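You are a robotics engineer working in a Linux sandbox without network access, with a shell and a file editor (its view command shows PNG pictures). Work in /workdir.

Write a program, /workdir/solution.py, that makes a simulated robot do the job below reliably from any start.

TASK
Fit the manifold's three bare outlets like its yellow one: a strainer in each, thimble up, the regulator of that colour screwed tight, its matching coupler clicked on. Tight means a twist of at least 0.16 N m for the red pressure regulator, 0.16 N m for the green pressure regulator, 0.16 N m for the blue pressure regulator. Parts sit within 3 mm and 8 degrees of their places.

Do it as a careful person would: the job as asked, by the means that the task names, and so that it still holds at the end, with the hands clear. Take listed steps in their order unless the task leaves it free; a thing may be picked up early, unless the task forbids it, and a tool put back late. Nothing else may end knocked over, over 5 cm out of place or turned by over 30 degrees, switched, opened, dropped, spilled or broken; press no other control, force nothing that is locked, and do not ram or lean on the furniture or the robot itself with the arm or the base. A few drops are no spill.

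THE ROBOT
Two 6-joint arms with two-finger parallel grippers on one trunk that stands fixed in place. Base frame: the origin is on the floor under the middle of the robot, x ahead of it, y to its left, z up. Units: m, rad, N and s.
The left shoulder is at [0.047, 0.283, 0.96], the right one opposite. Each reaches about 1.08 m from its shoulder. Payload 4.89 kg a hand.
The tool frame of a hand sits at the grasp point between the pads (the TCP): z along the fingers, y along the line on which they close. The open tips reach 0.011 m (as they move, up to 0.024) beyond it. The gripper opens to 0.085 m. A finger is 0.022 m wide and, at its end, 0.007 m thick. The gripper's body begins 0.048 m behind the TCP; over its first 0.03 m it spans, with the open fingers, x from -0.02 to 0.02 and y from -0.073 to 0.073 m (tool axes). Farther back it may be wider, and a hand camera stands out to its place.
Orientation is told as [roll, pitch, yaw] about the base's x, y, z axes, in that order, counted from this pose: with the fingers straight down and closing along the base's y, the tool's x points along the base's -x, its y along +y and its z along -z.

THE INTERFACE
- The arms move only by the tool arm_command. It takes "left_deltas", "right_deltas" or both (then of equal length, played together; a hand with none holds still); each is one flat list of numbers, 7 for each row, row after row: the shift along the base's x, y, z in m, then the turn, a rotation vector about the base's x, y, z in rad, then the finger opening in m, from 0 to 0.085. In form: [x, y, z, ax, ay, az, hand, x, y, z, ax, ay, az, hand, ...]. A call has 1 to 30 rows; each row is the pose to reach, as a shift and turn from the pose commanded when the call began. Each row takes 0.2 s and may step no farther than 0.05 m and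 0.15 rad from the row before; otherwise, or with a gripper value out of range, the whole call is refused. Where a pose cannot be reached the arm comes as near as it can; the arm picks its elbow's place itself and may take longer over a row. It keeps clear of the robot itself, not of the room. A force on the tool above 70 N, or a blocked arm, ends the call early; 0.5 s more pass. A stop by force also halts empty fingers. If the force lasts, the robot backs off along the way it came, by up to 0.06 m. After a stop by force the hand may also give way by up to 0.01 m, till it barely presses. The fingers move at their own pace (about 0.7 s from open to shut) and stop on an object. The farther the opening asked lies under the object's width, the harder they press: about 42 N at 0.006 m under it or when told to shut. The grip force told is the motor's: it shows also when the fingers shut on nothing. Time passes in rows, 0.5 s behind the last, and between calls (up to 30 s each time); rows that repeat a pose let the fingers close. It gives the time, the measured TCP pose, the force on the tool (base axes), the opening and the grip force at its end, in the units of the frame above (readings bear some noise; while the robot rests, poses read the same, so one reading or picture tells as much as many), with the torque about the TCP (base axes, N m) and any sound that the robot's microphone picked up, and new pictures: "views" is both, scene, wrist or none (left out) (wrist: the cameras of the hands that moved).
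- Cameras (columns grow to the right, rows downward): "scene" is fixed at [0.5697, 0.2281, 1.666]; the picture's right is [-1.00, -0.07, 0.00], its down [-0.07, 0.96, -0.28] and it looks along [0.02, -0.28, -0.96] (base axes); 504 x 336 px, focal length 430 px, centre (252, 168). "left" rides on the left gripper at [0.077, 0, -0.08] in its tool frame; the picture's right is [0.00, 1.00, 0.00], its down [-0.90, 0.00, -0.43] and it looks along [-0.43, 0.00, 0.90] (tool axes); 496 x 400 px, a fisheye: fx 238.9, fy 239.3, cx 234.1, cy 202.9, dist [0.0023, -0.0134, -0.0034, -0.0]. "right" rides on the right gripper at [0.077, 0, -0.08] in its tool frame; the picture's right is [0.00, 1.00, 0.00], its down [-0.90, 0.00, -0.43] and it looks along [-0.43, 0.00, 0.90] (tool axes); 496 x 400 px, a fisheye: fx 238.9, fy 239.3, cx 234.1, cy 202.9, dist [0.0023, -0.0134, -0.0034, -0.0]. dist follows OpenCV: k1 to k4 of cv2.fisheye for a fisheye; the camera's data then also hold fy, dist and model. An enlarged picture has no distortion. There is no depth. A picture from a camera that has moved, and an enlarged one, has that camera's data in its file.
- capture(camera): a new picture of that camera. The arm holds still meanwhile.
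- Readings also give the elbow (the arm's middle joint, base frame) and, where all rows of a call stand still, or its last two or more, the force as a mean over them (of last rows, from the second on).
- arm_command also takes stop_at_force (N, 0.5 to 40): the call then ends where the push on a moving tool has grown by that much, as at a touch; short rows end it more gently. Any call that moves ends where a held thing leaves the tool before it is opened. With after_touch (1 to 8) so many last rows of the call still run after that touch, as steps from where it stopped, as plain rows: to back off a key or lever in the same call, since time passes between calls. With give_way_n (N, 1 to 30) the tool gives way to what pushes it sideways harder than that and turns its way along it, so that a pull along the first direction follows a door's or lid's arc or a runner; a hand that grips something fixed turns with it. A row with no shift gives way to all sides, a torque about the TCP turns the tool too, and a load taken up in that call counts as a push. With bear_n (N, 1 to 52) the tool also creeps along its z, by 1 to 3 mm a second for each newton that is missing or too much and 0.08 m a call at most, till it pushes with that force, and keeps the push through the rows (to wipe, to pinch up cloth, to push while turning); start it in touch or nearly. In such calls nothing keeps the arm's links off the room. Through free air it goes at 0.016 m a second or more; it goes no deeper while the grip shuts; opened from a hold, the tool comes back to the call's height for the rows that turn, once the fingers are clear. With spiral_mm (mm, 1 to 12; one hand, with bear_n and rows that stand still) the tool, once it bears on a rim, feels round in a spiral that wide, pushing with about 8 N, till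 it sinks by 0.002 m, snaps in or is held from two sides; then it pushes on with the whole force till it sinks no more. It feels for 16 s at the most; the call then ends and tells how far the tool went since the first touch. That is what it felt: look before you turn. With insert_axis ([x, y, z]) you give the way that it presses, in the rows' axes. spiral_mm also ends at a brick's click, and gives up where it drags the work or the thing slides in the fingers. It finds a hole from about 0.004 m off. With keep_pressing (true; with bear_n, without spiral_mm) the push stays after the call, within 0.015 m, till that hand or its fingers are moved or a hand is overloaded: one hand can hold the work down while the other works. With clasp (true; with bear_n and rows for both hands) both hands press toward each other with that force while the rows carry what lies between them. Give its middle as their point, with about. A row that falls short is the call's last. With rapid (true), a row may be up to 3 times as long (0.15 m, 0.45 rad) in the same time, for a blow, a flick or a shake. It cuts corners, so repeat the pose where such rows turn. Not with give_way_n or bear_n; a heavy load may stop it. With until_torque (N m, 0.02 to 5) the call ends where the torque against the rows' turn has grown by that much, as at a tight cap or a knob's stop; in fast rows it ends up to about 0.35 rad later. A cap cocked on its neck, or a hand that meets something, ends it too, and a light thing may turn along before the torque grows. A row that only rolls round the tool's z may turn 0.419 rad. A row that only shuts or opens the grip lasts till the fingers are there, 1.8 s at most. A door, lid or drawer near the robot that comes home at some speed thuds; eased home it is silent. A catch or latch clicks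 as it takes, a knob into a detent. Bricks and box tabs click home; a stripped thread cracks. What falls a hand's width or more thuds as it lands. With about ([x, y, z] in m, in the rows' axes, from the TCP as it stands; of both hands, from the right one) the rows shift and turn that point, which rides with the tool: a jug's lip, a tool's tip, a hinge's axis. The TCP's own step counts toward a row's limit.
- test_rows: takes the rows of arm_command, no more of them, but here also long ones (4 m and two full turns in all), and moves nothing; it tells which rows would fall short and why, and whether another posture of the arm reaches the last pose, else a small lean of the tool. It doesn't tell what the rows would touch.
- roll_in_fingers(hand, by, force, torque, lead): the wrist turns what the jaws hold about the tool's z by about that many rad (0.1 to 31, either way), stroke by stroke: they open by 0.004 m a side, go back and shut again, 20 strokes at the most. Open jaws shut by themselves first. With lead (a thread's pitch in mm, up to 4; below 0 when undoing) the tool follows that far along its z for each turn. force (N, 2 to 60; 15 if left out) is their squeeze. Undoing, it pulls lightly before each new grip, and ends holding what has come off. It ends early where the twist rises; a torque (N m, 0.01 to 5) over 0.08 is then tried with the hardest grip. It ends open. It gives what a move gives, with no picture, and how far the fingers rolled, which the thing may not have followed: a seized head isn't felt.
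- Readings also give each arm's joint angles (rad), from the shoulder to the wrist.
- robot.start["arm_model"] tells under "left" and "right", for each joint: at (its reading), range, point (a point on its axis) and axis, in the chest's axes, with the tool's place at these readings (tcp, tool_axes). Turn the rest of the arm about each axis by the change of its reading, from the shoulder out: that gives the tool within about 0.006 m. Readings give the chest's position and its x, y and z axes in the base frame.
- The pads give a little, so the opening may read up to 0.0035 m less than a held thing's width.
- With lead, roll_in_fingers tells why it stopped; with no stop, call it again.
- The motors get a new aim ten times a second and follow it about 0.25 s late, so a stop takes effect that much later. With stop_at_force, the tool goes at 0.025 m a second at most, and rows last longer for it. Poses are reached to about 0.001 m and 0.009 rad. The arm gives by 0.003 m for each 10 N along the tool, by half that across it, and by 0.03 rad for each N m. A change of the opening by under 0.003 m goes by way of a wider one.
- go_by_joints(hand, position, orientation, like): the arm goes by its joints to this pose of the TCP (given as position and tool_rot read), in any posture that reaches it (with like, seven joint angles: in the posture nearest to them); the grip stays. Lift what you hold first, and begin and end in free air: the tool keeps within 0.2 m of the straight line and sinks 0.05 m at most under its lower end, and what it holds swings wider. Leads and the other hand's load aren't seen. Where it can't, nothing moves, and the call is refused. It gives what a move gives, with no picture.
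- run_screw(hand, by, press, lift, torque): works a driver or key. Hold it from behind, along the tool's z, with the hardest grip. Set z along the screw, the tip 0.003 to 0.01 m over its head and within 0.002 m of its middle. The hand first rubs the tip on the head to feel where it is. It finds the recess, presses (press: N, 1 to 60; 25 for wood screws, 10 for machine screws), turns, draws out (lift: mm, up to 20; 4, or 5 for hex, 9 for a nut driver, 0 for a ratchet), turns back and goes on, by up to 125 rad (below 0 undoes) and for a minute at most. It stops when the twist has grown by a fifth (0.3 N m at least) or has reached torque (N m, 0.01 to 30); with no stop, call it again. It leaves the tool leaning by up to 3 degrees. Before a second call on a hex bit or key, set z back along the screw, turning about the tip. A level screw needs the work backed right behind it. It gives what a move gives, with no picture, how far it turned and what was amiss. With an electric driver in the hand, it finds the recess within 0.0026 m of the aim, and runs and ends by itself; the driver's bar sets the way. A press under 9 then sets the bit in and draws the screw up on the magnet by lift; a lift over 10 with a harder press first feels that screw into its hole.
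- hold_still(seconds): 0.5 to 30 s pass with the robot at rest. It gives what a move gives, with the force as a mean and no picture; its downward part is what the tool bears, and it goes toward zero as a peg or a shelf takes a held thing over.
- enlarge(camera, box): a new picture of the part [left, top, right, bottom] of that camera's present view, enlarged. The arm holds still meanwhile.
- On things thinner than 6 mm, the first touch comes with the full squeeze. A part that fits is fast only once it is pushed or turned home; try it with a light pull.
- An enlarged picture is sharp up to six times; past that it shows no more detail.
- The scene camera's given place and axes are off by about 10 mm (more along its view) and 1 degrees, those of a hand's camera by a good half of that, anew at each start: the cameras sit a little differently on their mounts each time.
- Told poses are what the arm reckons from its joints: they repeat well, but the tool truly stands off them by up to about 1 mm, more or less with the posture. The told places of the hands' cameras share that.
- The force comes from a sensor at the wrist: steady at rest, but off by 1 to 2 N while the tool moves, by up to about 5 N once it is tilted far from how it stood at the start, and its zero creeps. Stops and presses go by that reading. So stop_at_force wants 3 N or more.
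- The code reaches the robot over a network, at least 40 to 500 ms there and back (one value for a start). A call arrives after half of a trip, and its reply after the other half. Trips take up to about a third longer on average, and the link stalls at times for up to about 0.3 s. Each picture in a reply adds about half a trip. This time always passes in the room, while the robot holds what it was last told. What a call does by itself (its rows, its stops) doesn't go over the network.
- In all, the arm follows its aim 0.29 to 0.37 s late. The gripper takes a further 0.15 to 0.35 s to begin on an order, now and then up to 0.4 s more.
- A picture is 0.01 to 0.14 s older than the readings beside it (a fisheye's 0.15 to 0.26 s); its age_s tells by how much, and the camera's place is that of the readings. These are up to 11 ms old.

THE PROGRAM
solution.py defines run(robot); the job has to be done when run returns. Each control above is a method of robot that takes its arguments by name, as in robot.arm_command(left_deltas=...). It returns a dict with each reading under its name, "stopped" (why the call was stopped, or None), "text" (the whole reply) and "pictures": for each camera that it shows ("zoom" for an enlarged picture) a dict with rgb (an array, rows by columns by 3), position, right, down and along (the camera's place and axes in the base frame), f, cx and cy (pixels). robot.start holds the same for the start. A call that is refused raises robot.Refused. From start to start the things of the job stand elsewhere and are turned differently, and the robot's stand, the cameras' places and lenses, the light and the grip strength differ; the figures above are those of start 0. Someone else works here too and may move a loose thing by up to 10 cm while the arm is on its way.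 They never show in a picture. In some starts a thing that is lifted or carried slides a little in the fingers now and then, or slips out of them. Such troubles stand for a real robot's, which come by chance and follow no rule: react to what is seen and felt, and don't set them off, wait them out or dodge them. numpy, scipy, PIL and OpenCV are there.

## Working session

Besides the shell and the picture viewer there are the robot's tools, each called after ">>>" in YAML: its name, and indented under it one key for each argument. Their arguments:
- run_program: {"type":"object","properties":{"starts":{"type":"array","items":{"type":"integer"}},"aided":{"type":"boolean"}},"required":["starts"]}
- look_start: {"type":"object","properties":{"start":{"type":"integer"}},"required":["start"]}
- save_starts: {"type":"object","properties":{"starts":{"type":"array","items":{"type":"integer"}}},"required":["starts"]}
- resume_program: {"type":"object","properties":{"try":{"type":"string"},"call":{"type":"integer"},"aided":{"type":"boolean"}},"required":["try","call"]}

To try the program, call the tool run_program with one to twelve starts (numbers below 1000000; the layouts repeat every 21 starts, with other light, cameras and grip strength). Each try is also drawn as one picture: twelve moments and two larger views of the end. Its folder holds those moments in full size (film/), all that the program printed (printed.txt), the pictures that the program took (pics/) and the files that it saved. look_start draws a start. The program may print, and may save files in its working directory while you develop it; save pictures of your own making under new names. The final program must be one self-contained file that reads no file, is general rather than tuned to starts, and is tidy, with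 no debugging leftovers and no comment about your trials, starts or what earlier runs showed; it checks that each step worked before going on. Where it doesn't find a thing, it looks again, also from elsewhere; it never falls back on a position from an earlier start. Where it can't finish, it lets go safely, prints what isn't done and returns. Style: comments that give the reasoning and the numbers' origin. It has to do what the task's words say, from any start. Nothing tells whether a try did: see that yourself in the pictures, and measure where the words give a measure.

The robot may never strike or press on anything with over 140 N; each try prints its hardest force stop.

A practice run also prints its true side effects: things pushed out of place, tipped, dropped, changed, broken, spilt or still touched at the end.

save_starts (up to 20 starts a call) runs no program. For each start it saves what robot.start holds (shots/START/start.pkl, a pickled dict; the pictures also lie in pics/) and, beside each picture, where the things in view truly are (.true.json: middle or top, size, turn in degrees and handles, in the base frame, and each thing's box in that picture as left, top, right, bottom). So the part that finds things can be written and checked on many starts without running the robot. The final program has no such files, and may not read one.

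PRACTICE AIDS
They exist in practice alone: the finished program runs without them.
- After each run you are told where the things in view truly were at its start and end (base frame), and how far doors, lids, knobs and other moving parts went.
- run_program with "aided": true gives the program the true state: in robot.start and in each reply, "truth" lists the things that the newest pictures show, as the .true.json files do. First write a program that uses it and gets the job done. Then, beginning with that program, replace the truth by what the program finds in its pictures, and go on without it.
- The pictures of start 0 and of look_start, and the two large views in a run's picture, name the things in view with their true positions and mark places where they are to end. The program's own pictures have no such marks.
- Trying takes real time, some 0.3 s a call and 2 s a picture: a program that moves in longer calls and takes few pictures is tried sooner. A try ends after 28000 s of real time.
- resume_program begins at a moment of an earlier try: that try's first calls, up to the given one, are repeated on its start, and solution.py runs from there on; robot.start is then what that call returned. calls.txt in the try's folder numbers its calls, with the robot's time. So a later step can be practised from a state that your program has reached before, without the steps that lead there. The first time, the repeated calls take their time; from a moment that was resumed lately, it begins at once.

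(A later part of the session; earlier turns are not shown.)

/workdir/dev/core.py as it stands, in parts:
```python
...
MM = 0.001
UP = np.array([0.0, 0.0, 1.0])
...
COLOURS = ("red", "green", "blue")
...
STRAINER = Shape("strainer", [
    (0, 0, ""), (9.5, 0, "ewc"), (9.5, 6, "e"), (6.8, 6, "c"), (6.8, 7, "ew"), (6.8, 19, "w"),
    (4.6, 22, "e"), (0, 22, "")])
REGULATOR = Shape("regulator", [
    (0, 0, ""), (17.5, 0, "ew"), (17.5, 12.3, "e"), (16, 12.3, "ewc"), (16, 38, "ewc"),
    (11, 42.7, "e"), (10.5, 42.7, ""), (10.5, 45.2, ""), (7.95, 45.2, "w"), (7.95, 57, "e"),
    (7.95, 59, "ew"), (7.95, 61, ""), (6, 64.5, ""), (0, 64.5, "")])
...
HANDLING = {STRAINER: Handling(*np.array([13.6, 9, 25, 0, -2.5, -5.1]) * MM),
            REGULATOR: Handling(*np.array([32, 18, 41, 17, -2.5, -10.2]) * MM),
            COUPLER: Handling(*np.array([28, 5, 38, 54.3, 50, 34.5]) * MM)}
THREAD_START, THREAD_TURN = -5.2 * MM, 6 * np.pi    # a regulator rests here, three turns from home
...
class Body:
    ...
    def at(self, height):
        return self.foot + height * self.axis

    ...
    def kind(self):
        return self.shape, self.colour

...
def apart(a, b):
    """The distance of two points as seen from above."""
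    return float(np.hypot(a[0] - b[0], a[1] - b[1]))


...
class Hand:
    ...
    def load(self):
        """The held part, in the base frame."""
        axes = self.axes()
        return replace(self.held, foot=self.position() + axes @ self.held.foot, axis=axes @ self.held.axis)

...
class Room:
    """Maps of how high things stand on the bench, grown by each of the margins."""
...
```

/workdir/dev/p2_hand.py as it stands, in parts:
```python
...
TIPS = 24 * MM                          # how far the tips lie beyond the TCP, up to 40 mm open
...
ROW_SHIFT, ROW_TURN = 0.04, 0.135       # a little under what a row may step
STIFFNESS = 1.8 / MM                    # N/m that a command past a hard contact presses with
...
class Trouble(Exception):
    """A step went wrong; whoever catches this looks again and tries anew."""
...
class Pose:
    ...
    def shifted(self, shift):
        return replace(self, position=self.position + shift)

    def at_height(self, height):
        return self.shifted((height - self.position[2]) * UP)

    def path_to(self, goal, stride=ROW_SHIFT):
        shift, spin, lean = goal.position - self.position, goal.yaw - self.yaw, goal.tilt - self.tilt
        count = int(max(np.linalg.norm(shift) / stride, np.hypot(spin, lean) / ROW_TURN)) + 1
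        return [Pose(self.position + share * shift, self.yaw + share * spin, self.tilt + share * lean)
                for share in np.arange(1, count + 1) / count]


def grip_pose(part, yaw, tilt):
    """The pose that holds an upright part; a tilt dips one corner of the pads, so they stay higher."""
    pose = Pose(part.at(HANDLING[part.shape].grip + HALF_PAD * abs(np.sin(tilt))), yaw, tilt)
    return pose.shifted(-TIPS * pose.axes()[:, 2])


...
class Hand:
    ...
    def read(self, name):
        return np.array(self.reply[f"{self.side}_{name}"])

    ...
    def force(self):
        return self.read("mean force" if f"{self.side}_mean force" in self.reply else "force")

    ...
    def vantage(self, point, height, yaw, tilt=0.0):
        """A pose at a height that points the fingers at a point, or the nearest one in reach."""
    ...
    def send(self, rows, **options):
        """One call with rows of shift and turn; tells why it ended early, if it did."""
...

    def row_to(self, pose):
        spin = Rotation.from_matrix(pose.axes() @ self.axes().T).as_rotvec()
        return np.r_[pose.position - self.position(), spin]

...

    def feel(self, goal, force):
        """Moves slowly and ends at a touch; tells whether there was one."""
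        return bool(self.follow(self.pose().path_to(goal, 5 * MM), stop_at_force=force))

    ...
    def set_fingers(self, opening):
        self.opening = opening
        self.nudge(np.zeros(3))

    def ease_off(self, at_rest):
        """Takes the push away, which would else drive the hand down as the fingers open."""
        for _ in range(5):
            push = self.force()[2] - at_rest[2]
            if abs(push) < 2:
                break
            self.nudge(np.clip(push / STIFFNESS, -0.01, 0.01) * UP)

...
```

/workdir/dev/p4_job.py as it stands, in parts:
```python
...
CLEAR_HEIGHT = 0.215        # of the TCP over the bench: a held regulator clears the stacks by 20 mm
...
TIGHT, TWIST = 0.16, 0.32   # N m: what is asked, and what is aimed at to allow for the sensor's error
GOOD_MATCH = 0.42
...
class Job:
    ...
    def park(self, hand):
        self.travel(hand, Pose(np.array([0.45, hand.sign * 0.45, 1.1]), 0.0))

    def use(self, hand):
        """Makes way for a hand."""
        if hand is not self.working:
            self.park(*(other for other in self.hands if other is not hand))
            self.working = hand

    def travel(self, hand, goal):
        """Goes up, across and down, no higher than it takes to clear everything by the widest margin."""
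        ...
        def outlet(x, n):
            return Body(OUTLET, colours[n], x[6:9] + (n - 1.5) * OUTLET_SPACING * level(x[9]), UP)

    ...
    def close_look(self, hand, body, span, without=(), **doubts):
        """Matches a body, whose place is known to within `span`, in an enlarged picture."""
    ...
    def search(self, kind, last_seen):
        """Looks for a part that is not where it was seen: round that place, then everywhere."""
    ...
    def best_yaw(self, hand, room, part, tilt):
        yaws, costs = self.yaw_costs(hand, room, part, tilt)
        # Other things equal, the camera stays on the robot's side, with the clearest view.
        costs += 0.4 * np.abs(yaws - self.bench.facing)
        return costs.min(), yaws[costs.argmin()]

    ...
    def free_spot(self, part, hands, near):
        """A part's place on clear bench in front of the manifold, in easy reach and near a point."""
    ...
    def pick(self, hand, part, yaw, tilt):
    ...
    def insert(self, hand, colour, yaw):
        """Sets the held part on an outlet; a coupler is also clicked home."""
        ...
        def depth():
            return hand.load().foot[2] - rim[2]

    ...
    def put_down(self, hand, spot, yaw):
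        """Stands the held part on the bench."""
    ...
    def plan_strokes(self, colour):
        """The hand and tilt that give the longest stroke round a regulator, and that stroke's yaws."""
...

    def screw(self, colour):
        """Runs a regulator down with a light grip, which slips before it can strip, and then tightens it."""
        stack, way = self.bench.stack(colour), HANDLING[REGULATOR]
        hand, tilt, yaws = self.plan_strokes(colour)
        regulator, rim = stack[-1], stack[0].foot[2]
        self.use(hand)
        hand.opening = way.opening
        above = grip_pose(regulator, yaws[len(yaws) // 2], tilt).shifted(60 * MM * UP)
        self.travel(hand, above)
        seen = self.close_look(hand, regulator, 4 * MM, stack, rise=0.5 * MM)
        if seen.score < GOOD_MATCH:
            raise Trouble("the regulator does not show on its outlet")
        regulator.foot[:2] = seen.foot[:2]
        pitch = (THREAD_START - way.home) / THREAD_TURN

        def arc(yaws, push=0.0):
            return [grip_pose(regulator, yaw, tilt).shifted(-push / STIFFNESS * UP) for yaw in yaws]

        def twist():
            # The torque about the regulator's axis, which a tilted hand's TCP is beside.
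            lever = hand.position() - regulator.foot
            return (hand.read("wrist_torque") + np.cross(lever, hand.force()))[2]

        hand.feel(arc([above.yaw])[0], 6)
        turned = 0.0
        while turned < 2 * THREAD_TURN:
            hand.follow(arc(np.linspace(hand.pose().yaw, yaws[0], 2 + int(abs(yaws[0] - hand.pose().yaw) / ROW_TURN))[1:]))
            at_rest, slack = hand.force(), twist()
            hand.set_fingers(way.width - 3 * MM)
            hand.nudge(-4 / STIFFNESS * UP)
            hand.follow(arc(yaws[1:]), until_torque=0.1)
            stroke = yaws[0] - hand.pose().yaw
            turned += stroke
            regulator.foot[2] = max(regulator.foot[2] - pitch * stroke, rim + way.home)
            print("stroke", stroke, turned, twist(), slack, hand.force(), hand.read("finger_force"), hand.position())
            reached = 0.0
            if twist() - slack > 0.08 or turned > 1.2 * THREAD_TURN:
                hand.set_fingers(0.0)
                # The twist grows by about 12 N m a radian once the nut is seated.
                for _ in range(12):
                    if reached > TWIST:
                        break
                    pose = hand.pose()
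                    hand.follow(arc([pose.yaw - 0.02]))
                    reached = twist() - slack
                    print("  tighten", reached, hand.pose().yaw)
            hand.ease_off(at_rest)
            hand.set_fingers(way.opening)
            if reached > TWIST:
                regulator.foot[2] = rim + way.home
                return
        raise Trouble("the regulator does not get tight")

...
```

```bash
cd /workdir; sed -n '104,120p;535,556p;572,590p' runs/018_start0/printed.txt | cut -c1-260; echo ......; sed -n '850,900p;995,1010p' runs/018_start0/printed.txt | cut -c1-260
```

```text
[ 178.8 #124] == screw ['green']
[ 178.8 #124]    strokes left 0.0 2.18 -3.02
[ 181.8 #126]    close pic 126 green regulator [775.  -44.9 784.1] ax s0.81 c0.95 d[0.1 0.3 0.2]
[ 185.7 #127]     {'stop_at_force': 6} -> None [] [0.7752, -0.0453, 0.824] F [-0.02, -0.39, 0.28] T [0.1, -0.01, 0.01] w 0.0408 []
[ 199.8 #131]     {'until_torque': 0.1} -> None [] [0.7757, -0.0459, 0.823] F [0.3, -0.4, 2.8] T [0.07, 0.0, 0.03] w 0.0319 []
[ 205.6 #132]     {'until_torque': 0.1} -> None [] [0.7751, -0.046, 0.8222] F [0.16, -0.3, 0.19] T [0.06, -0.05, -0.02] w 0.0319 []
stroke 5.200197645429213 5.200197645429213 -0.019814224801292413 -0.009939131606886038 [ 0.16 -0.3   0.19] 16.0 [ 0.7746 -0.0454  0.8241]
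[ 226.2 #138]     {'until_torque': 0.1} -> None [] [0.7755, -0.0459, 0.8218] F [-4.4, 0.3, 2.0] T [0.03, -0.06, 0.04] w 0.0319 []
[ 231.2 #139]     {'until_torque': 0.1} -> None [] [0.7752, -0.0457, 0.8209] F [-2.62, -2.89, 0.35] T [0.11, -0.02, 0.04] w 0.0319 []
stroke 5.202193645426546 10.40239129085576 0.040338810719952364 0.009907301669082585 [-2.62 -2.89  0.35] 16.0 [ 0.7747 -0.0451  0.8228]
[ 251.8 #145]     {'until_torque': 0.1} -> None [] [0.7759, -0.0461, 0.8208] F [0.2, -2.7, 3.6] T [0.12, 0.02, 0.03] w 0.0319 []
[ 256.8 #146]     {'until_torque': 0.1} -> None [] [0.7745, -0.0456, 0.82] F [-2.13, -2.67, 0.94] T [0.07, 0.02, 0.02] w 0.0319 []
stroke 5.202193645426546 15.604584936282308 0.02244385423259218 2.0844887084641575e-05 [-2.13 -2.67  0.94] 15.2 [ 0.774  -0.045   0.8219]
[ 278.0 #152]     {'until_torque': 0.1} -> None [] [0.7757, -0.0459, 0.8194] F [-0.5, -0.1, 3.7] T [0.1, 0.05, 0.03] w 0.0317 []
[ 279.4 #153]     {'until_torque': 0.1} -> stopped in row 4 (left hand): the torque grew by the amount asked; the commanded pose is now the measured one [] [0.7756, -0.0459, 0.8193] F [0.3, -0.7, 0.5] T [0.11, -0.04, -0.18] w 0.0317 []
stroke 3.0001936454265463 18.604778581708853 -0.17998085017017926 6.149726024012009e-05 [ 0.3 -0.7  0.5] 15.8 [ 0.7751 -0.0453  0.8212]
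[ 291.8 #159]     {'until_torque': 0.1} -> stopped in row 2 (left hand): the torque grew by the amount asked; the commanded pose is now the measured one [] [0.7754, -0.0458, 0.8191] F [0.6, -0.8, 1.3] T [0.05, -0.02, -0.18] w 0.0317 []
  tighten 0.23019448040184962 2.031
  tighten 0.2802054671243011 2.012
  tighten 0.3002172827865808 1.9929999999999997
  tighten 0.27022283848176076 1.9760000000000002
  tighten 0.28054284788053063 1.956
  tighten 0.2902095505112376 1.9370000000000005
  tighten 0.3102687371404859 1.9180000000000004
[1801.9 #1198]     {'until_torque': 0.1} -> stopped in row 3 (left hand): the torque grew by the amount asked; the commanded pose is now the measured one [] [0.7761, -0.0467, 0.8192] F [1.2, -2.0, 0.9] T [0.0, 0.0, -0.31] w 0.0317 []
stroke 0.07319364542654583 22.722902540132235 -0.30985908843195487 -0.03044212077445976 [ 1.2 -2.   0.9] 14.9 [ 0.7756 -0.0461  0.8211]
  tighten 0.1985903840159124 2.1070000000000007
  tighten 0.16122461232657506 2.0819979999976668
  tighten 0.20195562602631473 2.065
  tighten 0.2629871552362094 2.0439900000283338
  tighten 0.3123516104016165 2.0270000000000006
  tighten 0.30392659855654464 2.0069999999999997
  tighten 0.29405020827375233 1.9880000000000004
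  tighten 0.3241967429068456 1.971
[1816.6 #1208] == inspect ['left', 'green']
[1818.2 #1209] TROUBLE in inspect the left hand did not get there (None)
[1818.2 #1209] TROUBLE in fit the left hand did not get there (None)
regulator for the green outlet: the left hand did not get there (None)
[1818.2 #1209] == recover []
[1845.1 #1224] == screw ['red']
[1845.1 #1224]    strokes left 0.0 2.26 -2.94
[1849.3 #1226]    close pic 1226 red regulator [775.1  26.9 783.8] ax s0.81 c0.95 d[ 0.1  0.3 -0.1]
[1853.4 #1227]     {'stop_at_force': 6} -> None [] [0.776, 0.0258, 0.824] F [0.36, -0.03, 0.99] T [0.03, 0.03, -0.01] w 0.0408 []
[1866.6 #1231]     {'until_torque': 0.1} -> None [] [0.775, 0.0264, 0.8233] F [-0.5, 0.4, 4.2] T [0.07, 0.12, -0.01] w 0.0317 []
[1871.6 #1232]     {'until_torque': 0.1} -> None [] [0.7756, 0.026, 0.8228] F [0.47, -0.19, 0.67] T [0.03, 0.04, -0.03] w 0.0317 []
stroke 5.203240551263303 5.203240551263303 -0.02985540447149874 -0.009877604868411136 [ 0.47 -0.19  0.67] 11.7 [0.7751 0.0266 0.8247]
[1890.8 #1238]     {'until_torque': 0.1} -> None [] [0.7753, 0.0263, 0.8219] F [-4.0, 3.5, 3.8] T [-0.04, 0.15, 0.01] w 0.0312 []
[1895.8 #1239]     {'until_torque': 0.1} -> None [] [0.7757, 0.0263, 0.8209] F [-3.89, 2.81, 2.26] T [0.06, 0.13, -0.01] w 0.0312 []
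stroke 5.203305551054104 10.406546102317407 -0.009763160989686128 -0.020102516516603292 [-3.89  2.81  2.26] 9.8 [0.7752 0.0269 0.8228]
[1915.8 #1245]     {'until_torque': 0.1} -> None [] [0.7751, 0.0264, 0.8206] F [-4.0, -0.2, 3.4] T [0.06, 0.03, 0.0] w 0.0312 []
[1920.8 #1246]     {'until_torque': 0.1} -> None [] [0.776, 0.0262, 0.8195] F [0.07, -0.6, 0.65] T [0.07, 0.01, -0.02] w 0.0312 []
stroke 5.198275551269132 15.604821653586539 -0.020225810634692407 -0.029983673117183245 [ 0.07 -0.6   0.65] 8.4 [0.7755 0.0268 0.8214]
[1940.6 #1252]     {'until_torque': 0.1} -> None [] [0.7754, 0.0262, 0.819] F [-0.1, 0.0, 2.7] T [0.04, 0.01, 0.01] w 0.0317 []
[1942.2 #1253]     {'until_torque': 0.1} -> stopped in row 5 (left hand): the torque grew by the amount asked; the commanded pose is now the measured one [] [0.7755, 0.0261, 0.8188] F [0.7, 0.6, 0.9] T [0.02, 0.07, -0.22] w 0.0317 []
stroke 3.098260551286633 18.703082204873173 -0.21992492166890618 -0.019856244754590788 [0.7 0.6 0.9] 11.6 [0.775  0.0267 0.8207]
[1954.5 #1259]     {'until_torque': 0.1} -> stopped in row 2 (left hand): the torque grew by the amount asked; the commanded pose is now the measured one [] [0.7754, 0.0261, 0.8194] F [0.8, -0.3, 0.2] T [0.06, 0.04, -0.24] w 0.0317 []
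stroke 0.01425555130580003 18.717337756178974 -0.23977415234624602 -0.009927156031577001 [ 0.8 -0.3  0.2] 11.7 [0.7749 0.0267 0.8213]
[1961.5 #1264]     {'until_torque': 0.1} -> stopped in row 2 (left hand): the torque grew by the amount asked; the commanded pose is now the measured one [] [0.7755, 0.0261, 0.8192] F [0.1, 0.0, 1.4] T [0.03, 0.06, -0.24] w 0.0317 []
......
[2907.5 #1914]     {'until_torque': 0.1} -> stopped in row 2 (left hand): the torque grew by the amount asked; the commanded pose is now the measured one [] [0.7755, 0.0259, 0.8192] F [-0.1, -0.4, 1.6] T [0.12, 0.16, -0.29] w 0.0317 []
stroke 0.03726055128663308 22.51949397498892 -0.2899956390319666 -0.029687176695958703 [-0.1 -0.4  1.6] 12.1 [0.775  0.0265 0.8211]
[2914.7 #1919]     {'until_torque': 0.1} -> stopped in row 2 (left hand): the torque grew by the amount asked; the commanded pose is now the measured one [] [0.7753, 0.0261, 0.8188] F [0.4, -0.2, 0.9] T [0.08, 0.07, -0.29] w 0.0317 []
stroke 0.030260551286632964 22.549754526275553 -0.28985649423886556 -0.019594542938290906 [ 0.4 -0.2  0.9] 12.4 [0.7748 0.0267 0.8207]
[2922.2 #1924]     {'until_torque': 0.1} -> stopped in row 2 (left hand): the torque grew by the amount asked; the commanded pose is now the measured one [] [0.7755, 0.0258, 0.8187] F [-0.2, -0.4, 2.0] T [0.13, 0.18, -0.31] w 0.0317 []
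stroke 0.03526255128896638 22.58501707756452 -0.31005593353799277 -0.02966560806307802 [-0.2 -0.4  2. ] 12.0 [0.775  0.0264 0.8206]
[2929.5 #1929]     {'until_torque': 0.1} -> stopped in row 2 (left hand): the torque grew by the amount asked; the commanded pose is now the measured one [] [0.7754, 0.0263, 0.8187] F [-0.6, -0.3, 0.3] T [0.08, 0.19, -0.31] w 0.0317 []
stroke 0.02626955130013231 22.61128662886465 -0.3099382754306123 -0.04049687453406052 [-0.6 -0.3  0.3] 12.1 [0.7749 0.0269 0.8206]
[2937.0 #1934]     {'until_torque': 0.1} -> stopped in row 2 (left hand): the torque grew by the amount asked; the commanded pose is now the measured one [] [0.7756, 0.026, 0.8186] F [0.5, -0.9, 0.7] T [0.06, 0.09, -0.28] w 0.0317 []
stroke 0.030256551283966093 22.641543180148616 -0.27983805265323525 -0.029842248242124714 [ 0.5 -0.9  0.7] 11.6 [0.7751 0.0266 0.8205]
  tighten 0.2199811272450474 2.2300040000026664
  tighten 0.25059781420304783 2.213
  tighten 0.2810558882091258 2.1959999999999997
  tighten 0.3010810829438023 2.168
  tighten 0.3207517701884299 2.1499959999973335
[2948.0 #1941] == inspect ['left', 'red']
[2949.6 #1943]    close pic 1943 red regulator [775.3  26.6 778.9] ax s0.70 c0.94 d[ 0.2 -0.3  0. ]
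[2949.6 #1943] === FIT blue regulator [633.7  19.7 722.1] ax s0.66 -> blue left cost 0.6 tilt 0.10 yaws -0.03 0.03
[2949.6 #1943] == pick ['left', 'blue regulator [633.7  19.7 722.1] ax s0.66', np.float64(-0.026446121941292033), 0.1]
[2955.4 #1945] look left br(634,20); gc(621,-207); bc(706,106); rc(691,170)
[2955.4 #1946]    close pic 1946 blue regulator [633.9  20.5 722.1] ax s0.81 c0.94 d[ 0.2  0.8 -0. ]
[2960.8 #1948]     {'stop_at_force': 6} -> None [] [0.632, 0.0202, 0.7629] F [0.51, -0.5, 0.86] T [0.09, 0.12, 0.01] w 0.0413 []
[2962.5 #1949]    held [ 2.1547  0.     42.8381] [-0.1058 -0.005  -0.9944] w 0.0317 41.5
[2962.5 #1949] == insert ['left', 'blue', np.float64(0.026550109979113334)]
[2965.9 #1950] == check_load ['left']
[2965.9 #1951]    check_load pic 1951 blue regulator [ 775.7 -117.   835.6] ax s0.72 c0.90 d[ 0.5 -0.2 -0.3]
[2965.9 #1951]    held [ 1.6568 -0.2136 43.2279] [-0.1033 -0.0039 -0.9946] w 0.0317
[2965.9 #1952]    close pic 1952 blue outlet [ 775.  -117.2  789.3] ax s0.88 c0.95 d[-0.7 -0.1  0.3]
[2974.9 #1957]    settled [ 0.189   0.6555  0.4431 -3.816  -5.5572 -6.8521]
[2977.2 #1958]     {'stop_at_force': 6} -> stopped in row 8 (left hand) [] [0.7733, -0.1177, 0.825] F [0.9, -0.1, 0.9] T [0.09, -0.02, -0.01] w 0.0317 []
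[2978.5 #1959]     {'stop_at_force': 6} -> stopped in row 3 (left hand) [] [0.7733, -0.1177, 0.825] F [0.5, -0.2, 0.7] T [0.12, 0.02, -0.01] w 0.0317 []
[2978.5 #1959]    let go at blue regulator [ 775.5 -117.5  783.7] ax s0.72 F [ 0.5 -0.2  0.7]
[2980.2 #1960] == screw ['blue']
[2980.2 #1960]    strokes right 0.0 2.83 -2.37
[2990.0 #1963]    close pic 1963 blue regulator [ 775.6 -117.5  783.8] ax s0.78 c0.94 d[ 0.6 -0.3 -0.1]
[2994.1 #1964]     {'stop_at_force': 6} -> None [] [0.7754, -0.1171, 0.8263] F [0.37, 0.48, 1.47] T [-0.08, 0.04, -0.01] w 0.0415 []
[3007.3 #1968]     {'until_torque': 0.1} -> None [] [0.7736, -0.1174, 0.8249] F [-7.1, -0.9, 6.2] T [-0.11, 0.18, 0.0] w 0.0319 []
[3012.3 #1969]     {'until_torque': 0.1} -> None [] [0.7743, -0.1179, 0.8244] F [-9.53, -1.63, 3.68] T [-0.05, 0.22, 0.0] w 0.0312 []
stroke 5.199156747016586 5.199156747016586 -0.0021106364008443884 -0.01956529656344485 [-9.53 -1.63  3.68] 13.2 [ 0.7743 -0.1179  0.8244]
[3033.5 #1976]     {'until_torque': 0.1} -> None [] [0.7742, -0.1174, 0.8239] F [-4.2, 0.3, 6.4] T [-0.09, 0.14, 0.0] w 0.0312 []
[3039.2 #1977]     {'until_torque': 0.1} -> None [] [0.7753, -0.1169, 0.8229] F [-2.16, 3.06, 2.92] T [-0.07, 0.25, 0.0] w 0.0312 []
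stroke 5.203143747606426 10.402300494623013 0.0003929320188968199 -0.019518996979998204 [-2.16  3.06  2.92] 11.9 [ 0.7753 -0.1169  0.8229]
[3060.6 #1984]     {'until_torque': 0.1} -> None [] [0.7743, -0.1173, 0.8225] F [-2.8, 2.3, 3.9] T [-0.03, 0.06, 0.01] w 0.0317 []
[3065.5 #1985]     {'until_torque': 0.1} -> None [] [0.7751, -0.117, 0.8216] F [-2.6, 2.09, 1.74] T [0.04, 0.11, 0.0] w 0.0317 []
stroke 5.20010974736376 15.602410241986773 0.00022205757594931722 -0.049992005114952505 [-2.6   2.09  1.74] 12.1 [ 0.7751 -0.117   0.8216]
[3084.8 #1991]     {'until_torque': 0.1} -> None [] [0.7739, -0.1173, 0.8206] F [-5.5, -0.1, 4.3] T [-0.13, 0.27, 0.03] w 0.0317 []
[3086.5 #1992]     {'until_torque': 0.1} -> stopped in row 5 (right hand): the torque grew by the amount asked; the commanded pose is now the measured one [] [0.7751, -0.1175, 0.8203] F [1.9, 1.6, 1.1] T [-0.12, -0.06, -0.13] w 0.0317 []
stroke 3.213123747583096 18.815533989569868 -0.13067599124924445 -0.029874178512012503 [1.9 1.6 1.1] 13.1 [ 0.7751 -0.1175  0.8203]
[3099.3 #1998]     {'until_torque': 0.1} -> stopped in row 2 (right hand): the torque grew by the amount asked; the commanded pose is now the measured one [] [0.7759, -0.1175, 0.8203] F [0.2, 0.4, 1.6] T [-0.08, 0.05, -0.22] w 0.0312 []
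stroke 0.026121747583762733 18.84165573715363 -0.21985954616996442 -0.019813981860452922 [0.2 0.4 1.6] 10.5 [ 0.7759 -0.1175  0.8203]
[3106.6 #2003]     {'until_torque': 0.1} -> stopped in row 2 (right hand): the torque grew by the amount asked; the commanded pose is now the measured one [] [0.776, -0.1177, 0.8211] F [-0.3, 1.0, 1.3] T [-0.12, 0.03, -0.28] w 0.0312 []
stroke 0.02811574759376212 22.432522620623065 -0.30959233923976465 -0.019232241151480874 [-0.8  1.2  0.6] 15.2 [ 0.776  -0.1176  0.8212]
[3462.5 #2243]     {'until_torque': 0.1} -> stopped in row 3 (right hand): the torque grew by the amount asked; the commanded pose is now the measured one [] [0.7759, -0.1177, 0.8201] F [0.8, 1.0, 1.5] T [-0.04, -0.01, -0.22] w 0.0312 []
stroke 0.13411974758042966 22.566642368203496 -0.21947735812565286 -0.039604560733278386 [0.8 1.  1.5] 11.0 [ 0.7759 -0.1177  0.8201]
[3469.7 #2248]     {'until_torque': 0.1} -> stopped in row 2 (right hand): the torque grew by the amount asked; the commanded pose is now the measured one [] [0.7761, -0.1176, 0.8208] F [0.3, 1.0, 0.5] T [-0.08, 0.14, -0.3] w 0.0312 []
stroke 0.024123747583095767 22.590766115786593 -0.2994265369577498 -0.009588085845232687 [0.3 1.  0.5] 14.2 [ 0.7761 -0.1176  0.8208]
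[3477.5 #2253]     {'until_torque': 0.1} -> stopped in row 3 (right hand): the torque grew by the amount asked; the commanded pose is now the measured one [] [0.7754, -0.1177, 0.8208] F [0.4, 0.9, 0.8] T [-0.09, 0.01, -0.3] w 0.0312 []
stroke 0.05711574754576265 22.647881863332355 -0.30005589676562966 -0.01929216444535987 [0.4 0.9 0.8] 12.1 [ 0.7754 -0.1177  0.8208]
  tighten 0.28939914421086205 2.761001999999334
  tighten 0.2593282025588902 2.7439959999973333
  tighten 0.2490425032526667 2.7259999999999995
  tighten 0.2991764611014442 2.7069999999999994
  tighten 0.3191365240433958 2.6830000000000003
  tighten 0.28884841923510374 2.663
  tighten 0.37883734288890314 2.6479940000010003
[3491.0 #2262] == inspect ['right', 'blue']
[3492.5 #2264]    close pic 2264 blue regulator [ 775.5 -117.3  778.9] ax s0.70 c0.90 d[-0.1  0.2  0. ]
```

```bash
cd /workdir; grep -n "^120[5-9]\|^ *120[5-9]\|^121[0-1]" runs/018_start0/calls.txt | cut -c1-700; head -3 runs/018_start0/calls.txt | cut -c1-300; tail -5 runs/018_start0/printed.txt | cut -c1-400
```

```text
1205:1205 1811.7 s arm_command
1206:1206 1813.0 s arm_command
1207:1207 1814.4 s arm_command
1208:1208 1816.6 s arm_command
1209:1209 1818.2 s arm_command
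1210:1210 1823.3 s arm_command
1211:1211 1823.5 s enlarge
1 2.6 s arm_command
2 5.8 s arm_command
3 6.0 s capture
[3812.1 #2484]    let go at blue coupler [ 775.5 -117.4  823.5] ax s0.68 F [-1.   0.7  1.8]
[3813.9 #2485] == inspect ['right', 'blue']
[3815.5 #2487]    close pic 2487 blue coupler [ 775.1 -117.5  823.6] ax s0.70 c0.83 d[-0.2  0.   0. ]
{'red': ['strainer', 'regulator', 'coupler'], 'green': ['strainer'], 'blue': ['strainer', 'regulator', 'coupler']}
[3819.9 #2488] end, real seconds 3859 cpu 30
```

View /workdir/runs/018_start0/film.png

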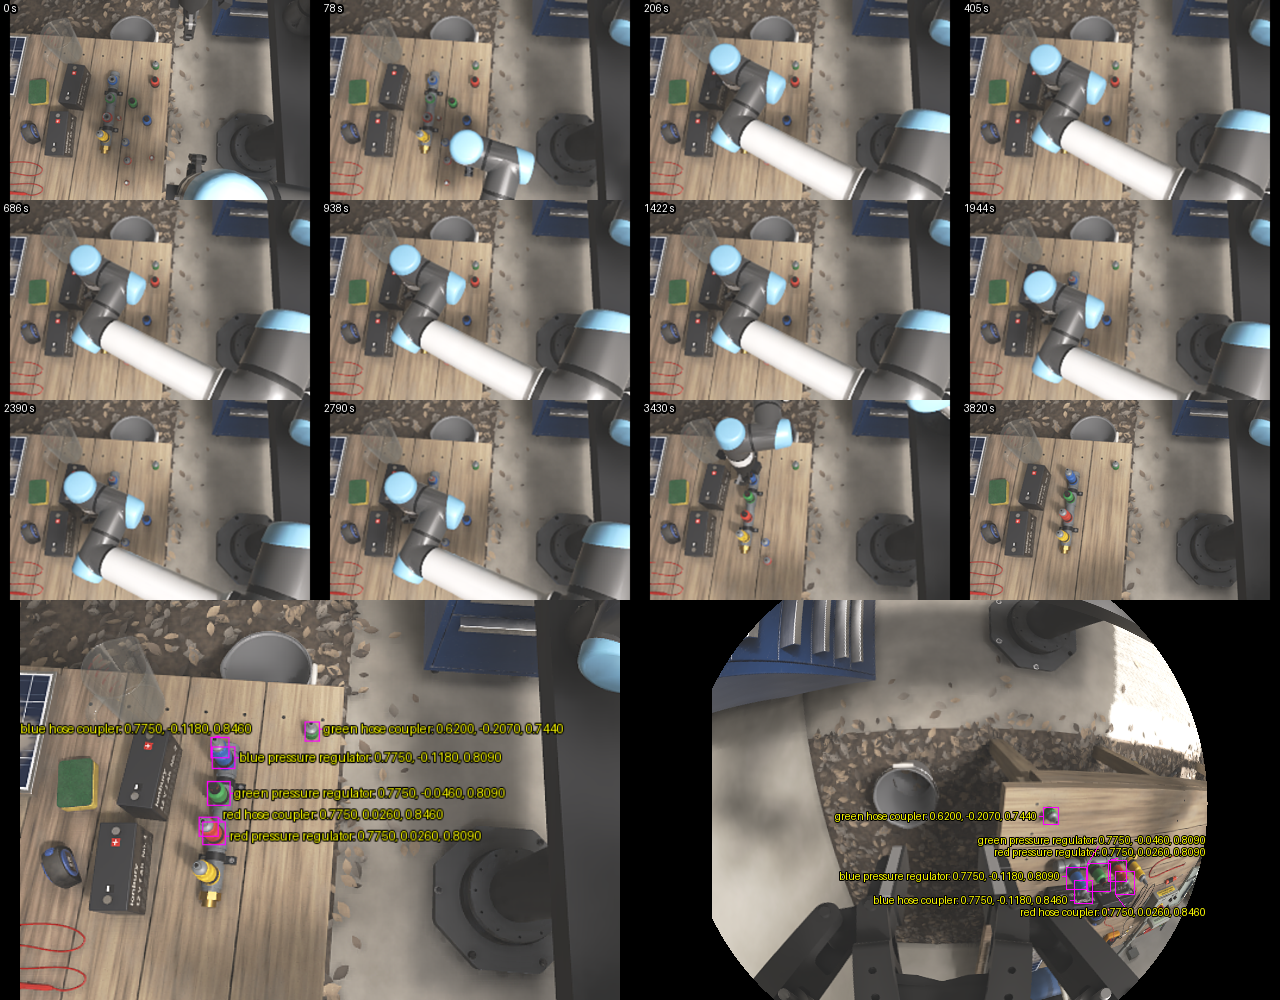

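```bash
cd /workdir; sed -n '36,103p' runs/018_start0/printed.txt | cut -c1-200 | grep -v "^\[.*== " | head -60; python3 - <<'E'
import pickle
L=pickle.load(open('dev/lay.pkl','rb'))
print(type(L), len(L))
k=list(L)[0] if isinstance(L,dict) else 0
print(str(L[k])[:1500])
E
```

```text
[  77.7 #60] look left rr(617,-134); gr(694,-44); br(634,20); gc(621,-207); rs(741,17); bc(706,106); rc(691,170); rs(605,153); rs(685,246)
[  77.7 #61]    close pic 61 red strainer [605.3 153.5 722.1] ax s0.84 c0.89 d[ 0.  0. -0.]
[  83.6 #63]     {'stop_at_force': 6} -> None [] [0.6058, 0.153, 0.7533] F [-0.05, -0.09, 0.59] T [0.0, -0.03, 0.03] w 0.0252 []
[  85.3 #64]    held [-0.1462  0.     33.2239] [ 0.005  0.003 -1.   ] w 0.0137 41.8
[  88.8 #66]    check_load pic 66 red strainer [775.2 -45.3 819.6] ax[-0.01 -0.02  1.  ] s0.61 c0.84 d[-0.2  0.7  1.2]
[  88.8 #66]    held [ 0.0588  0.6985 32.0289] [ 0.0092 -0.017  -0.9998] w 0.0137
[  88.8 #67]    close pic 67 green outlet [774.9 -45.1 789.6] ax s0.83 c0.96 d[-0.3 -0.1  0.5]
[  97.9 #72]    settled [-0.0452  0.2766 -0.0978  2.0349  1.1583  1.1764]
[  99.4 #73]     {'stop_at_force': 6} -> stopped in row 4 (left hand) [] [0.7757, -0.0463, 0.8193] F [-0.1, -0.4, 0.2] T [0.07, -0.01, -0.01] w 0.0137 []
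[ 100.8 #74]     {'stop_at_force': 6} -> stopped in row 3 (left hand) [] [0.7756, -0.0462, 0.8153] F [0.0, 0.0, 1.5] T [0.03, 0.02, 0.01] w 0.0137 []
[ 102.0 #75]     {'stop_at_force': 6} -> stopped in row 3 (left hand) [] [0.7758, -0.0464, 0.8153] F [-0.2, 0.2, 0.8] T [0.02, -0.02, 0.0] w 0.0137 []
[ 102.0 #75]    let go at red strainer [775.  -44.9 785.2] ax[-0.   -0.02  1.  ] s0.61 F [-0.2  0.2  0.8]
[ 105.1 #78]    close pic 78 red strainer [775.  -45.8 784. ] ax[ 0.02 -0.    1.  ] s0.69 c0.81 d[ 0.  -0.7  0. ]
[ 110.3 #80] look left rr(617,-134); gr(694,-44); br(634,20); gc(621,-207); rs(741,17); bc(706,106); rc(691,170); rs(685,246)
[ 110.3 #81]    close pic 81 red strainer [685.6 245.7 722.1] ax s0.74 c0.88 d[0.1 0.  0. ]
[ 116.2 #83]     {'stop_at_force': 6} -> None [] [0.6867, 0.2451, 0.7531] F [-0.18, -0.24, 0.37] T [0.06, -0.01, 0.01] w 0.0247 []
[ 117.9 #84]    held [ 0.6475  0.     32.9232] [-0.001 -0.005 -1.   ] w 0.0132 41.7
[ 122.1 #86]    check_load pic 86 red strainer [775.2  27.2 818.7] ax[-0.01 -0.01  1.  ] s0.62 c0.79 d[ 0.6  0.4 -0.1]
[ 122.1 #86]    held [-0.0681 -0.0426 33.0229] [ 0.0117  0.0006 -0.9999] w 0.0132
[ 122.1 #87]    close pic 87 red outlet [775.   26.8 789.1] ax s0.87 c0.95 d[ 0.2 -0.1  0. ]
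[ 124.1 #88]    settled [ 0.1615  0.1446 -0.7033  0.2328  3.3397  3.2399]
[ 125.8 #89]     {'stop_at_force': 6} -> stopped in row 5 (left hand) [] [0.7756, 0.0264, 0.815] F [-0.2, -0.3, 1.7] T [0.07, -0.07, 0.02] w 0.0132 []
[ 127.0 #90]     {'stop_at_force': 6} -> stopped in row 3 (left hand) [] [0.7756, 0.0264, 0.815] F [-0.2, -0.2, 1.2] T [0.06, -0.08, 0.0] w 0.0132 []
[ 127.0 #90]    let go at red strainer [775.   26.8 783.9] ax s0.62 F [-0.2 -0.2  1.2]
[ 130.3 #93]    close pic 93 red strainer [774.3  26.4 784. ] ax[0.03 0.02 1.  ] s0.63 c0.77 d[-0.7 -0.4  0. ]
[ 134.2 #95] look left rr(617,-134); gr(694,-44); br(634,20); gc(621,-207); rs(741,17); bc(706,106); rc(691,170)
[ 134.2 #96]    close pic 96 red strainer [741.7  17.2 722.1] ax s0.77 c0.89 d[ 0.2  0.3 -0. ]
[ 140.2 #98]     {'stop_at_force': 6} -> None [] [0.7399, 0.0163, 0.7539] F [0.02, -0.09, 0.61] T [0.1, -0.01, 0.02] w 0.0247 []
[ 141.9 #99]    held [ 1.107  0.    33.783] [-0.0998  0.     -0.995 ] w 0.0132 41.5
[ 145.1 #101]    check_load pic 101 red strainer [ 775.4 -117.8  820.6] ax[0.   0.03 1.  ] s0.57 c0.86 d[-0.1 -0.9  1. ]
[ 145.1 #101]    held [ 1.1415 -0.9473 32.7361] [-0.1047  0.0328 -0.994 ] w 0.0132
[ 145.1 #102]    close pic 102 blue outlet [ 775.4 -117.4  789.3] ax s0.91 c0.97 d[-0.3 -0.3  0.2]
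[ 148.9 #104]    settled [-0.1647 -0.0081  0.0509 -4.8946 -3.0566  0.0337]
[ 150.5 #105]     {'stop_at_force': 6} -> stopped in row 4 (left hand) [] [0.7738, -0.1174, 0.8195] F [0.2, -0.7, -0.5] T [0.09, 0.04, 0.0] w 0.0132 []
[ 151.7 #106]     {'stop_at_force': 6} -> stopped in row 3 (left hand) [] [0.7738, -0.1172, 0.8158] F [-0.5, 0.0, 0.8] T [0.05, -0.07, -0.01] w 0.0132 []
[ 152.9 #107]     {'stop_at_force': 6} -> stopped in row 3 (left hand) [] [0.7737, -0.1172, 0.8158] F [0.0, 0.4, 1.3] T [0.0, 0.01, 0.0] w 0.0132 []
[ 152.9 #107]    let go at red strainer [ 775.5 -117.6  785. ] ax[0.   0.04 1.  ] s0.57 F [0.  0.4 1.3]
[ 156.3 #110]    close pic 110 red strainer [ 775.7 -116.5  784. ] ax[ 0.03 -0.    1.  ] s0.70 c0.79 d[0.4 0.9 0. ]
[ 159.6 #112] look left rr(617,-134); gr(694,-44); br(634,20); gc(621,-207); bc(706,106); rc(691,170)
[ 159.6 #113]    close pic 113 green regulator [693.4 -43.6 722.1] ax s0.83 c0.96 d[-0.1  0.7  0. ]
[ 165.1 #115]     {'stop_at_force': 6} -> None [] [0.6937, -0.0448, 0.762] F [0.11, -0.09, 0.38] T [0.02, 0.02, 0.01] w 0.0408 []
[ 167.0 #116]    held [-0.1625  0.     41.9244] [-0.002 -0.001 -1.   ] w 0.0317 41.6
[ 169.6 #118]    check_load pic 118 green regulator [775.2 -44.4 835.4] ax s0.71 c0.93 d[ 0.5  0.2 -0.2]
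[ 169.6 #118]    held [-0.6128  0.2297 42.1405] [ 0.0023 -0.0019 -1.    ] w 0.0317
[ 169.6 #119]    close pic 119 green outlet [774.8 -45.2 789.7] ax s0.89 c0.95 d[-0.4 -0.1  0.6]
[ 173.5 #121]    settled [-0.0886  0.1979  0.017  -4.9912  0.3958 -3.7957]
[ 175.8 #122]     {'stop_at_force': 6} -> stopped in row 8 (left hand) [] [0.7751, -0.0457, 0.824] F [0.3, -0.1, 1.0] T [0.07, 0.01, 0.01] w 0.0317 []
[ 177.0 #123]     {'stop_at_force': 6} -> stopped in row 3 (left hand) [] [0.7751, -0.0457, 0.824] F [0.4, -0.3, 1.2] T [0.06, 0.01, 0.0] w 0.0317 []
[ 177.0 #123]    let go at green regulator [775.1 -45.  783.8] ax s0.71 F [ 0.4 -0.3  1.2]
<class 'dict'> 21
{'outlets': [array([0.772, 0.112, 0.787]), array([0.772, 0.04 , 0.787]), array([ 0.772, -0.032,  0.787]), array([ 0.772, -0.104,  0.787])], 'heading': np.float64(4.71238898038469), 'things': [{'name': 'thimble strainer', 'centre': [0.686, 0.245, 0.731], 'size': [0.019, 0.019, 0.022], 'yaw': 5.0, 'tilt': 0, 'foot_top_z': [0.72, 0.742], 'box': [372, 194, 380, 202]}, {'name': 'thimble strainer', 'centre': [0.742, 0.016, 0.731], 'size': [0.019, 0.019, 0.022], 'yaw': -27.0, 'tilt': 0, 'foot_top_z': [0.72, 0.742], 'box': [285, 213, 292, 224]}, {'name': 'thimble strainer', 'centre': [0.605, 0.153, 0.731], 'size': [0.019, 0.019, 0.022], 'yaw': -29.0, 'tilt': 0, 'foot_top_z': [0.72, 0.742], 'box': [345, 161, 356, 169]}, {'name': 'red pressure regulator', 'centre': [0.617, -0.134, 0.752], 'size': [0.035, 0.035, 0.064], 'yaw': -59.0, 'tilt': 0, 'foot_top_z': [0.72, 0.785], 'box': [216, 158, 233, 179]}, {'name': 'red hose coupler', 'centre': [0.691, 0.17, 0.744], 'size': [0.028, 0.028, 0.049], 'yaw': 37.0, 'tilt': 0, 'foot_top_z': [0.72, 0.769], 'box': [344, 193, 360, 209]}, {'name': 'green pressure regulator', 'centre': [0.694, -0.044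, 0.752], 'size': [0.035, 0.035, 0.064], 'yaw': -22.0, 'tilt': 0, 'foot_top_z': [0.72, 0.785], 'box': [256, 191, 273, 213]}, {'name': 'green hose coupler', 'centre': [0.62, -0.207, 0.744], 'size': [0.028, 0.028, 0.049], 'yaw': 42.0, 'tilt': 0, 'foot_top_z': [0.72, 0.769], 'box': [184, 161, 198, 177]}, {'name': 'blue pressure regulator', 'centre': [0.634, 0.
```

```bash
cd /workdir; python3 - <<'E'
import pickle
L=pickle.load(open('dev/lay.pkl','rb'))
for k,v in L.items():
    t=[(x['name'],x['tilt']) for x in v['things'] if x.get('tilt',0) and any(w in x['name'] for w in('strainer','regulator','coupler'))]
    print(k,t,end='; ')
E
python3 - <<'E'
import re
p='/workdir/dev/p2_hand.py'
s=open(p).read()
old=s[s.index("    def row_to(self, pose):"):s.index("    def feel(self, goal, force):")]
new='''    def row_to(self, pose, origin=None):
        """The shift and turn to a pose, from another one or else from where the hand is."""
        position, axes = (origin.position, origin.axes()) if origin else (self.position(), self.axes())
        return np.r_[pose.position - position, Rotation.from_matrix(pose.axes() @ axes.T).as_rotvec()]

    def follow(self, path, origin=None, **options):
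        """Plays a path; counted from a given origin, its rows leave a push that is on as it is."""
        # Still rows at the end let the lagging arm come to rest before it is read or looks.
        path, stopped = path + path[-1:] * 2, None
        while path and not stopped:
            # A call turns by less than half a turn, so that its rotation vectors are unambiguous.
            poses = list(itertools.takewhile(lambda pose: abs(pose.yaw - path[0].yaw) < 2.55, path[:30]))
            stopped = self.send([self.row_to(pose, origin) for pose in poses], **options)
            path, origin = path[len(poses):], poses[-1]
        return stopped

    def go(self, *goals):
        """Moves through free air, stopping at each goal so as not to cut its corner."""
        for targets in (goals, goals[-1:]):
            path = [self.pose()]
            for goal in targets:
                path += path[-1:] + path[-1].path_to(goal)
            stopped = self.follow(path[2:])
            miss = np.linalg.norm(self.position() - goals[-1].position)
            if miss < 3 * MM and not stopped:
                return
            if stopped or miss > 20 * MM:
                break
        raise Trouble(f"the {self.side} hand did not get there ({stopped or 'out of reach'})")

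'''
s=s.replace(old,new)
open(p,'w').write(s)

p='/workdir/dev/p4_job.py'
s=open(p).read()
old=s[s.index("    def screw(self, colour):"):]
new='''    def screw(self, colour):
        """Runs a regulator down with a light grip, which slips before it can strip, and then tightens it."""
        stack, way = self.bench.stack(colour), HANDLING[REGULATOR]
        hand, tilt, first, last = self.plan_strokes(colour)
        regulator, home = stack[-1], stack[0].foot[2] + way.home
        pitch = (THREAD_START - way.home) / THREAD_TURN
        self.use(hand)
        hand.opening = way.opening
        self.travel(hand, grip_pose(regulator, (first + last) / 2, tilt).shifted(60 * MM * UP))
        seen = self.close_look(hand, regulator, 4 * MM, stack, rise=0.5 * MM)
        if seen.score > GOOD_MATCH:
            regulator.foot[:2] = seen.foot[:2]
        hand.reach_down(grip_pose(regulator, (first + last) / 2, tilt))

        def swing(end, push=None, **options):
            """Turns round the regulator: open and centred on it, or holding it and pushing it down."""
            start = hand.pose().yaw
            # Upright, only the last joint turns, so it may go fast without leaving the axis.
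            count = int(abs(end - start) / (ROW_TURN if tilt else 3 * ROW_TURN)) + 1
            path = [grip_pose(regulator, yaw, tilt) for yaw in np.linspace(start, end, count + 1)]
            if push is None:
                return hand.follow(path[1:], rapid=not tilt)
            pushed = [pose.shifted(-push / STIFFNESS * UP) for pose in path]
            return hand.follow(pushed[1:], path[0], rapid=not tilt, **options)

        def twist():
            # The torque about the regulator's axis, which a tilted hand's TCP is beside.
            lever = hand.position() - regulator.foot
            return (hand.read("wrist_torque") + np.cross(lever, hand.force()))[2]

        def tighten():
            """Turns on in small steps with the full grip; tells the twist that was reached."""
            if hand.pose().yaw < last + 0.4:
                swing(last + 0.4)
            at_rest, slack, reached = hand.force(), twist(), 0.0
            hand.set_fingers(0.0)
            # Seated, the twist grows by about 12 N m a radian, till the pads slip at 0.3 N m or more.
            for step in range(12):
                swing(hand.pose().yaw - 0.025, push=0.0)
                reached = max(reached, twist() - slack)
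                if reached > 2 * TIGHT or (step > 3 and reached < TIGHT / 2):
                    break
            hand.ease_off(at_rest)
            hand.set_fingers(way.opening)
            return reached

        turned = 0.0
        for _ in range(int(1.6 * THREAD_TURN / (first - last)) + 3):
            swing(first)
            at_rest = hand.force()
            hand.set_fingers(way.width - 3 * MM)
            # Pushing with 4 N lets the thread catch and covers a stroke's travel of 1.4 mm.
            met = swing(last, push=4.0, until_torque=0.1)
            stroke = first - hand.pose().yaw
            turned += stroke
            regulator.foot[2] = max(regulator.foot[2] - pitch * stroke, home)
            hand.ease_off(at_rest)
            hand.set_fingers(way.opening)
            # Half as much again as is asked leaves room for the sensor's error of 0.03 N m.
            if (met or turned > 1.2 * THREAD_TURN) and tighten() > 1.5 * TIGHT:
                regulator.foot[2] = home
                return
        raise Trouble("the regulator does not get tight")

    # Checking

    def find_on_outlet(self, shape, colour, heights):
        """The part that stands on an outlet at one of these heights, or None; looks from three sides."""
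        bench, hand = self.bench, self.working
        stack, seat = bench.stack(colour), bench.seat(shape, colour)
        for aside in (None, 1.0, -1.0):
            if aside is not None or apart(hand.position(), seat.foot) > 15 * MM:
                pose = hand.vantage(seat.foot, bench.height + CLEAR_HEIGHT, bench.facing + (aside or 0.0))
            else:
                # A hand that has just let go only has to draw its tips off the part.
                pose = hand.pose().at_height(seat.at(shape.height + TIPS + 20 * MM)[2])
            self.travel(hand, pose)
            guesses = [replace(seat, foot=stack[0].foot + height * UP) for height in heights]
            seen = max((self.close_look(hand, guess, 5 * MM, stack, lean=0.05) for guess in guesses),
                       key=lambda part: part.score)
            if seen.score > GOOD_MATCH:
                return seen
        return None

    def sits_true(self, part, colour, height):
        """Seen from 30 degrees off its axis, a part that is 3 mm too high seems 1.7 mm aside."""
        foot = self.bench.outlets[colour].foot + height * UP
        return np.linalg.norm(part.foot - foot) < 1.7 * MM and part.axis[2] > np.cos(0.12)

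    def review(self, shape, colour):
        """Finds out what became of a part that was to go on an outlet; one that sits badly counts as loose."""
        bench, way = self.bench, HANDLING[shape]
        wanted = way.rest if shape is REGULATOR else way.home
        seen = self.find_on_outlet(shape, colour, {wanted, way.rest})
        bench.fitted[colour] = [part for part in bench.fitted[colour] if part.shape is not shape]
        if seen is None:
            raise Trouble("it is not on its outlet")
        if not self.sits_true(seen, colour, wanted):
            bench.loose.append(seen)
            raise Trouble("it does not sit true")
        bench.fitted[colour].append(replace(seen, axis=UP))

    # The whole job

    def next_move(self, shape, colours, failures):
        """Of the parts that are still to go on these outlets, the easiest, with its outlet and plan."""
        bench = self.bench
        parts = sorted((part for part in bench.loose if part.shape is shape), key=lambda part: part.foot @ bench.along)
        if shape is STRAINER:
            # Strainers are all alike, so they go to the outlets in the order in which they stand.
            pairs = zip(parts, sorted(colours, key=lambda colour: bench.outlets[colour].foot @ bench.along))
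        else:
            pairs = [(part, part.colour) for part in parts if part.colour in colours]
        moves = [(part, colour, self.plan(part, bench.seat(shape, colour), bench.stack(colour)))
                 for part, colour in pairs]
        return min(moves, key=lambda move: min(move[2].cost, 50) + 5 * failures[move[1]], default=None)

    def relay(self, part):
        """Stands a part where it is easy to get at, for no one grip serves both for it and for its outlet."""
        spot = self.free_spot(part, self.calibrated, self.bench.middle)
        plan = self.plan(part, spot)
        if plan.hand is None:
            raise Trouble("there is no room to grip it")
        self.pick(plan.hand, part, plan.pick_yaw, plan.tilt)
        self.put_down(plan.hand, spot.foot, plan.place_yaw)

    def fit(self, part, colour, plan):
        """Takes a part to its outlet, makes it fast and checks it there."""
        shape = part.shape
        self.pick(plan.hand, part, plan.pick_yaw, plan.tilt)
        try:
            self.insert(plan.hand, colour, plan.place_yaw)
        except Trouble:
            # A part that has left the fingers may have come down on the outlet.
            if plan.hand.held is not None:
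                raise
            self.recover()
        self.review(shape, colour)
        self.done[colour].append(shape)

    def recover(self):
        """Gets the working hand empty and open after a step went wrong."""
        hand = self.working
        for _ in range(3):
            try:
                if hand.held is not None:
                    part = hand.load()
                    spot = self.free_spot(part, [hand], part.foot)
                    _, yaw = self.best_yaw(hand, Room(self.bench), spot, hand.pose().tilt)
                    self.put_down(hand, spot.foot, yaw)
                elif hand.opening < hand.read("width") + MM:
                    hand.set_fingers(min(float(hand.read("width")) + 10 * MM, 0.085))
                return
            except Trouble as trouble:
                print(f"Putting a part down: {trouble}.")

    def stage(self, shape):
        """Puts one kind of part on every outlet that is ready for it."""
        failures = dict.fromkeys(COLOURS, 0)
        earlier = STEPS[:STEPS.index(shape)]
        while colours := [colour for colour in COLOURS if self.done[colour] == earlier and failures[colour] < TRIES]:
            colour = min(colours, key=failures.get)
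            try:
                move = self.next_move(shape, colours, failures)
                if move is None:
                    if not self.search(self.bench.seat(shape, colour).kind()):
                        failures[colour] += TRIES / 2
                    continue
                part, colour, plan = move
                self.last_seen[part.kind()] = part.foot
                if plan.hand is None:
                    failures[colour] += 1
                    self.relay(part)
                else:
                    self.fit(part, colour, plan)
            except Trouble as trouble:
                print(f"The {shape.name} for the {colour} outlet: {trouble}.")
                failures[colour] += 1
                self.recover()
            if shape is REGULATOR and shape in self.done[colour]:
                self.make_tight(colour)

    def make_tight(self, colour):
        """Screws a regulator down and checks that it got tight at its full depth."""
        home = HANDLING[REGULATOR].home
        for _ in range(3):
            try:
                self.screw(colour)
                seen = self.find_on_outlet(REGULATOR, colour, [home])
                if seen is None or not self.sits_true(seen, colour, home):
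                    raise Trouble("it got tight before it was home")
                self.done[colour].append(THREAD)
                return
            except Trouble as trouble:
                print(f"Screwing the {colour} regulator down: {trouble}.")
                self.recover()

    def finish(self):
        """Leaves both hands empty and clear, and says what is not done."""
        if self.working is not None:
            self.recover()
            try:
                self.park(self.working)
            except Trouble as trouble:
                print(f"Drawing back: {trouble}.")
        for colour, done in self.done.items():
            if done != STEPS:
                print(f"Not done on the {colour} outlet: {', '.join(step.name for step in STEPS[len(done):])}.")
'''
s=s.replace(old,new)
open(p,'w').write(s)
E
```

```text
0 []; 1 []; 2 []; 3 []; 4 []; 5 []; 6 []; 7 []; 8 []; 9 []; 10 []; 11 []; 12 []; 13 []; 14 []; 15 []; 16 []; 17 []; 18 []; 19 []; 20 []; 
```

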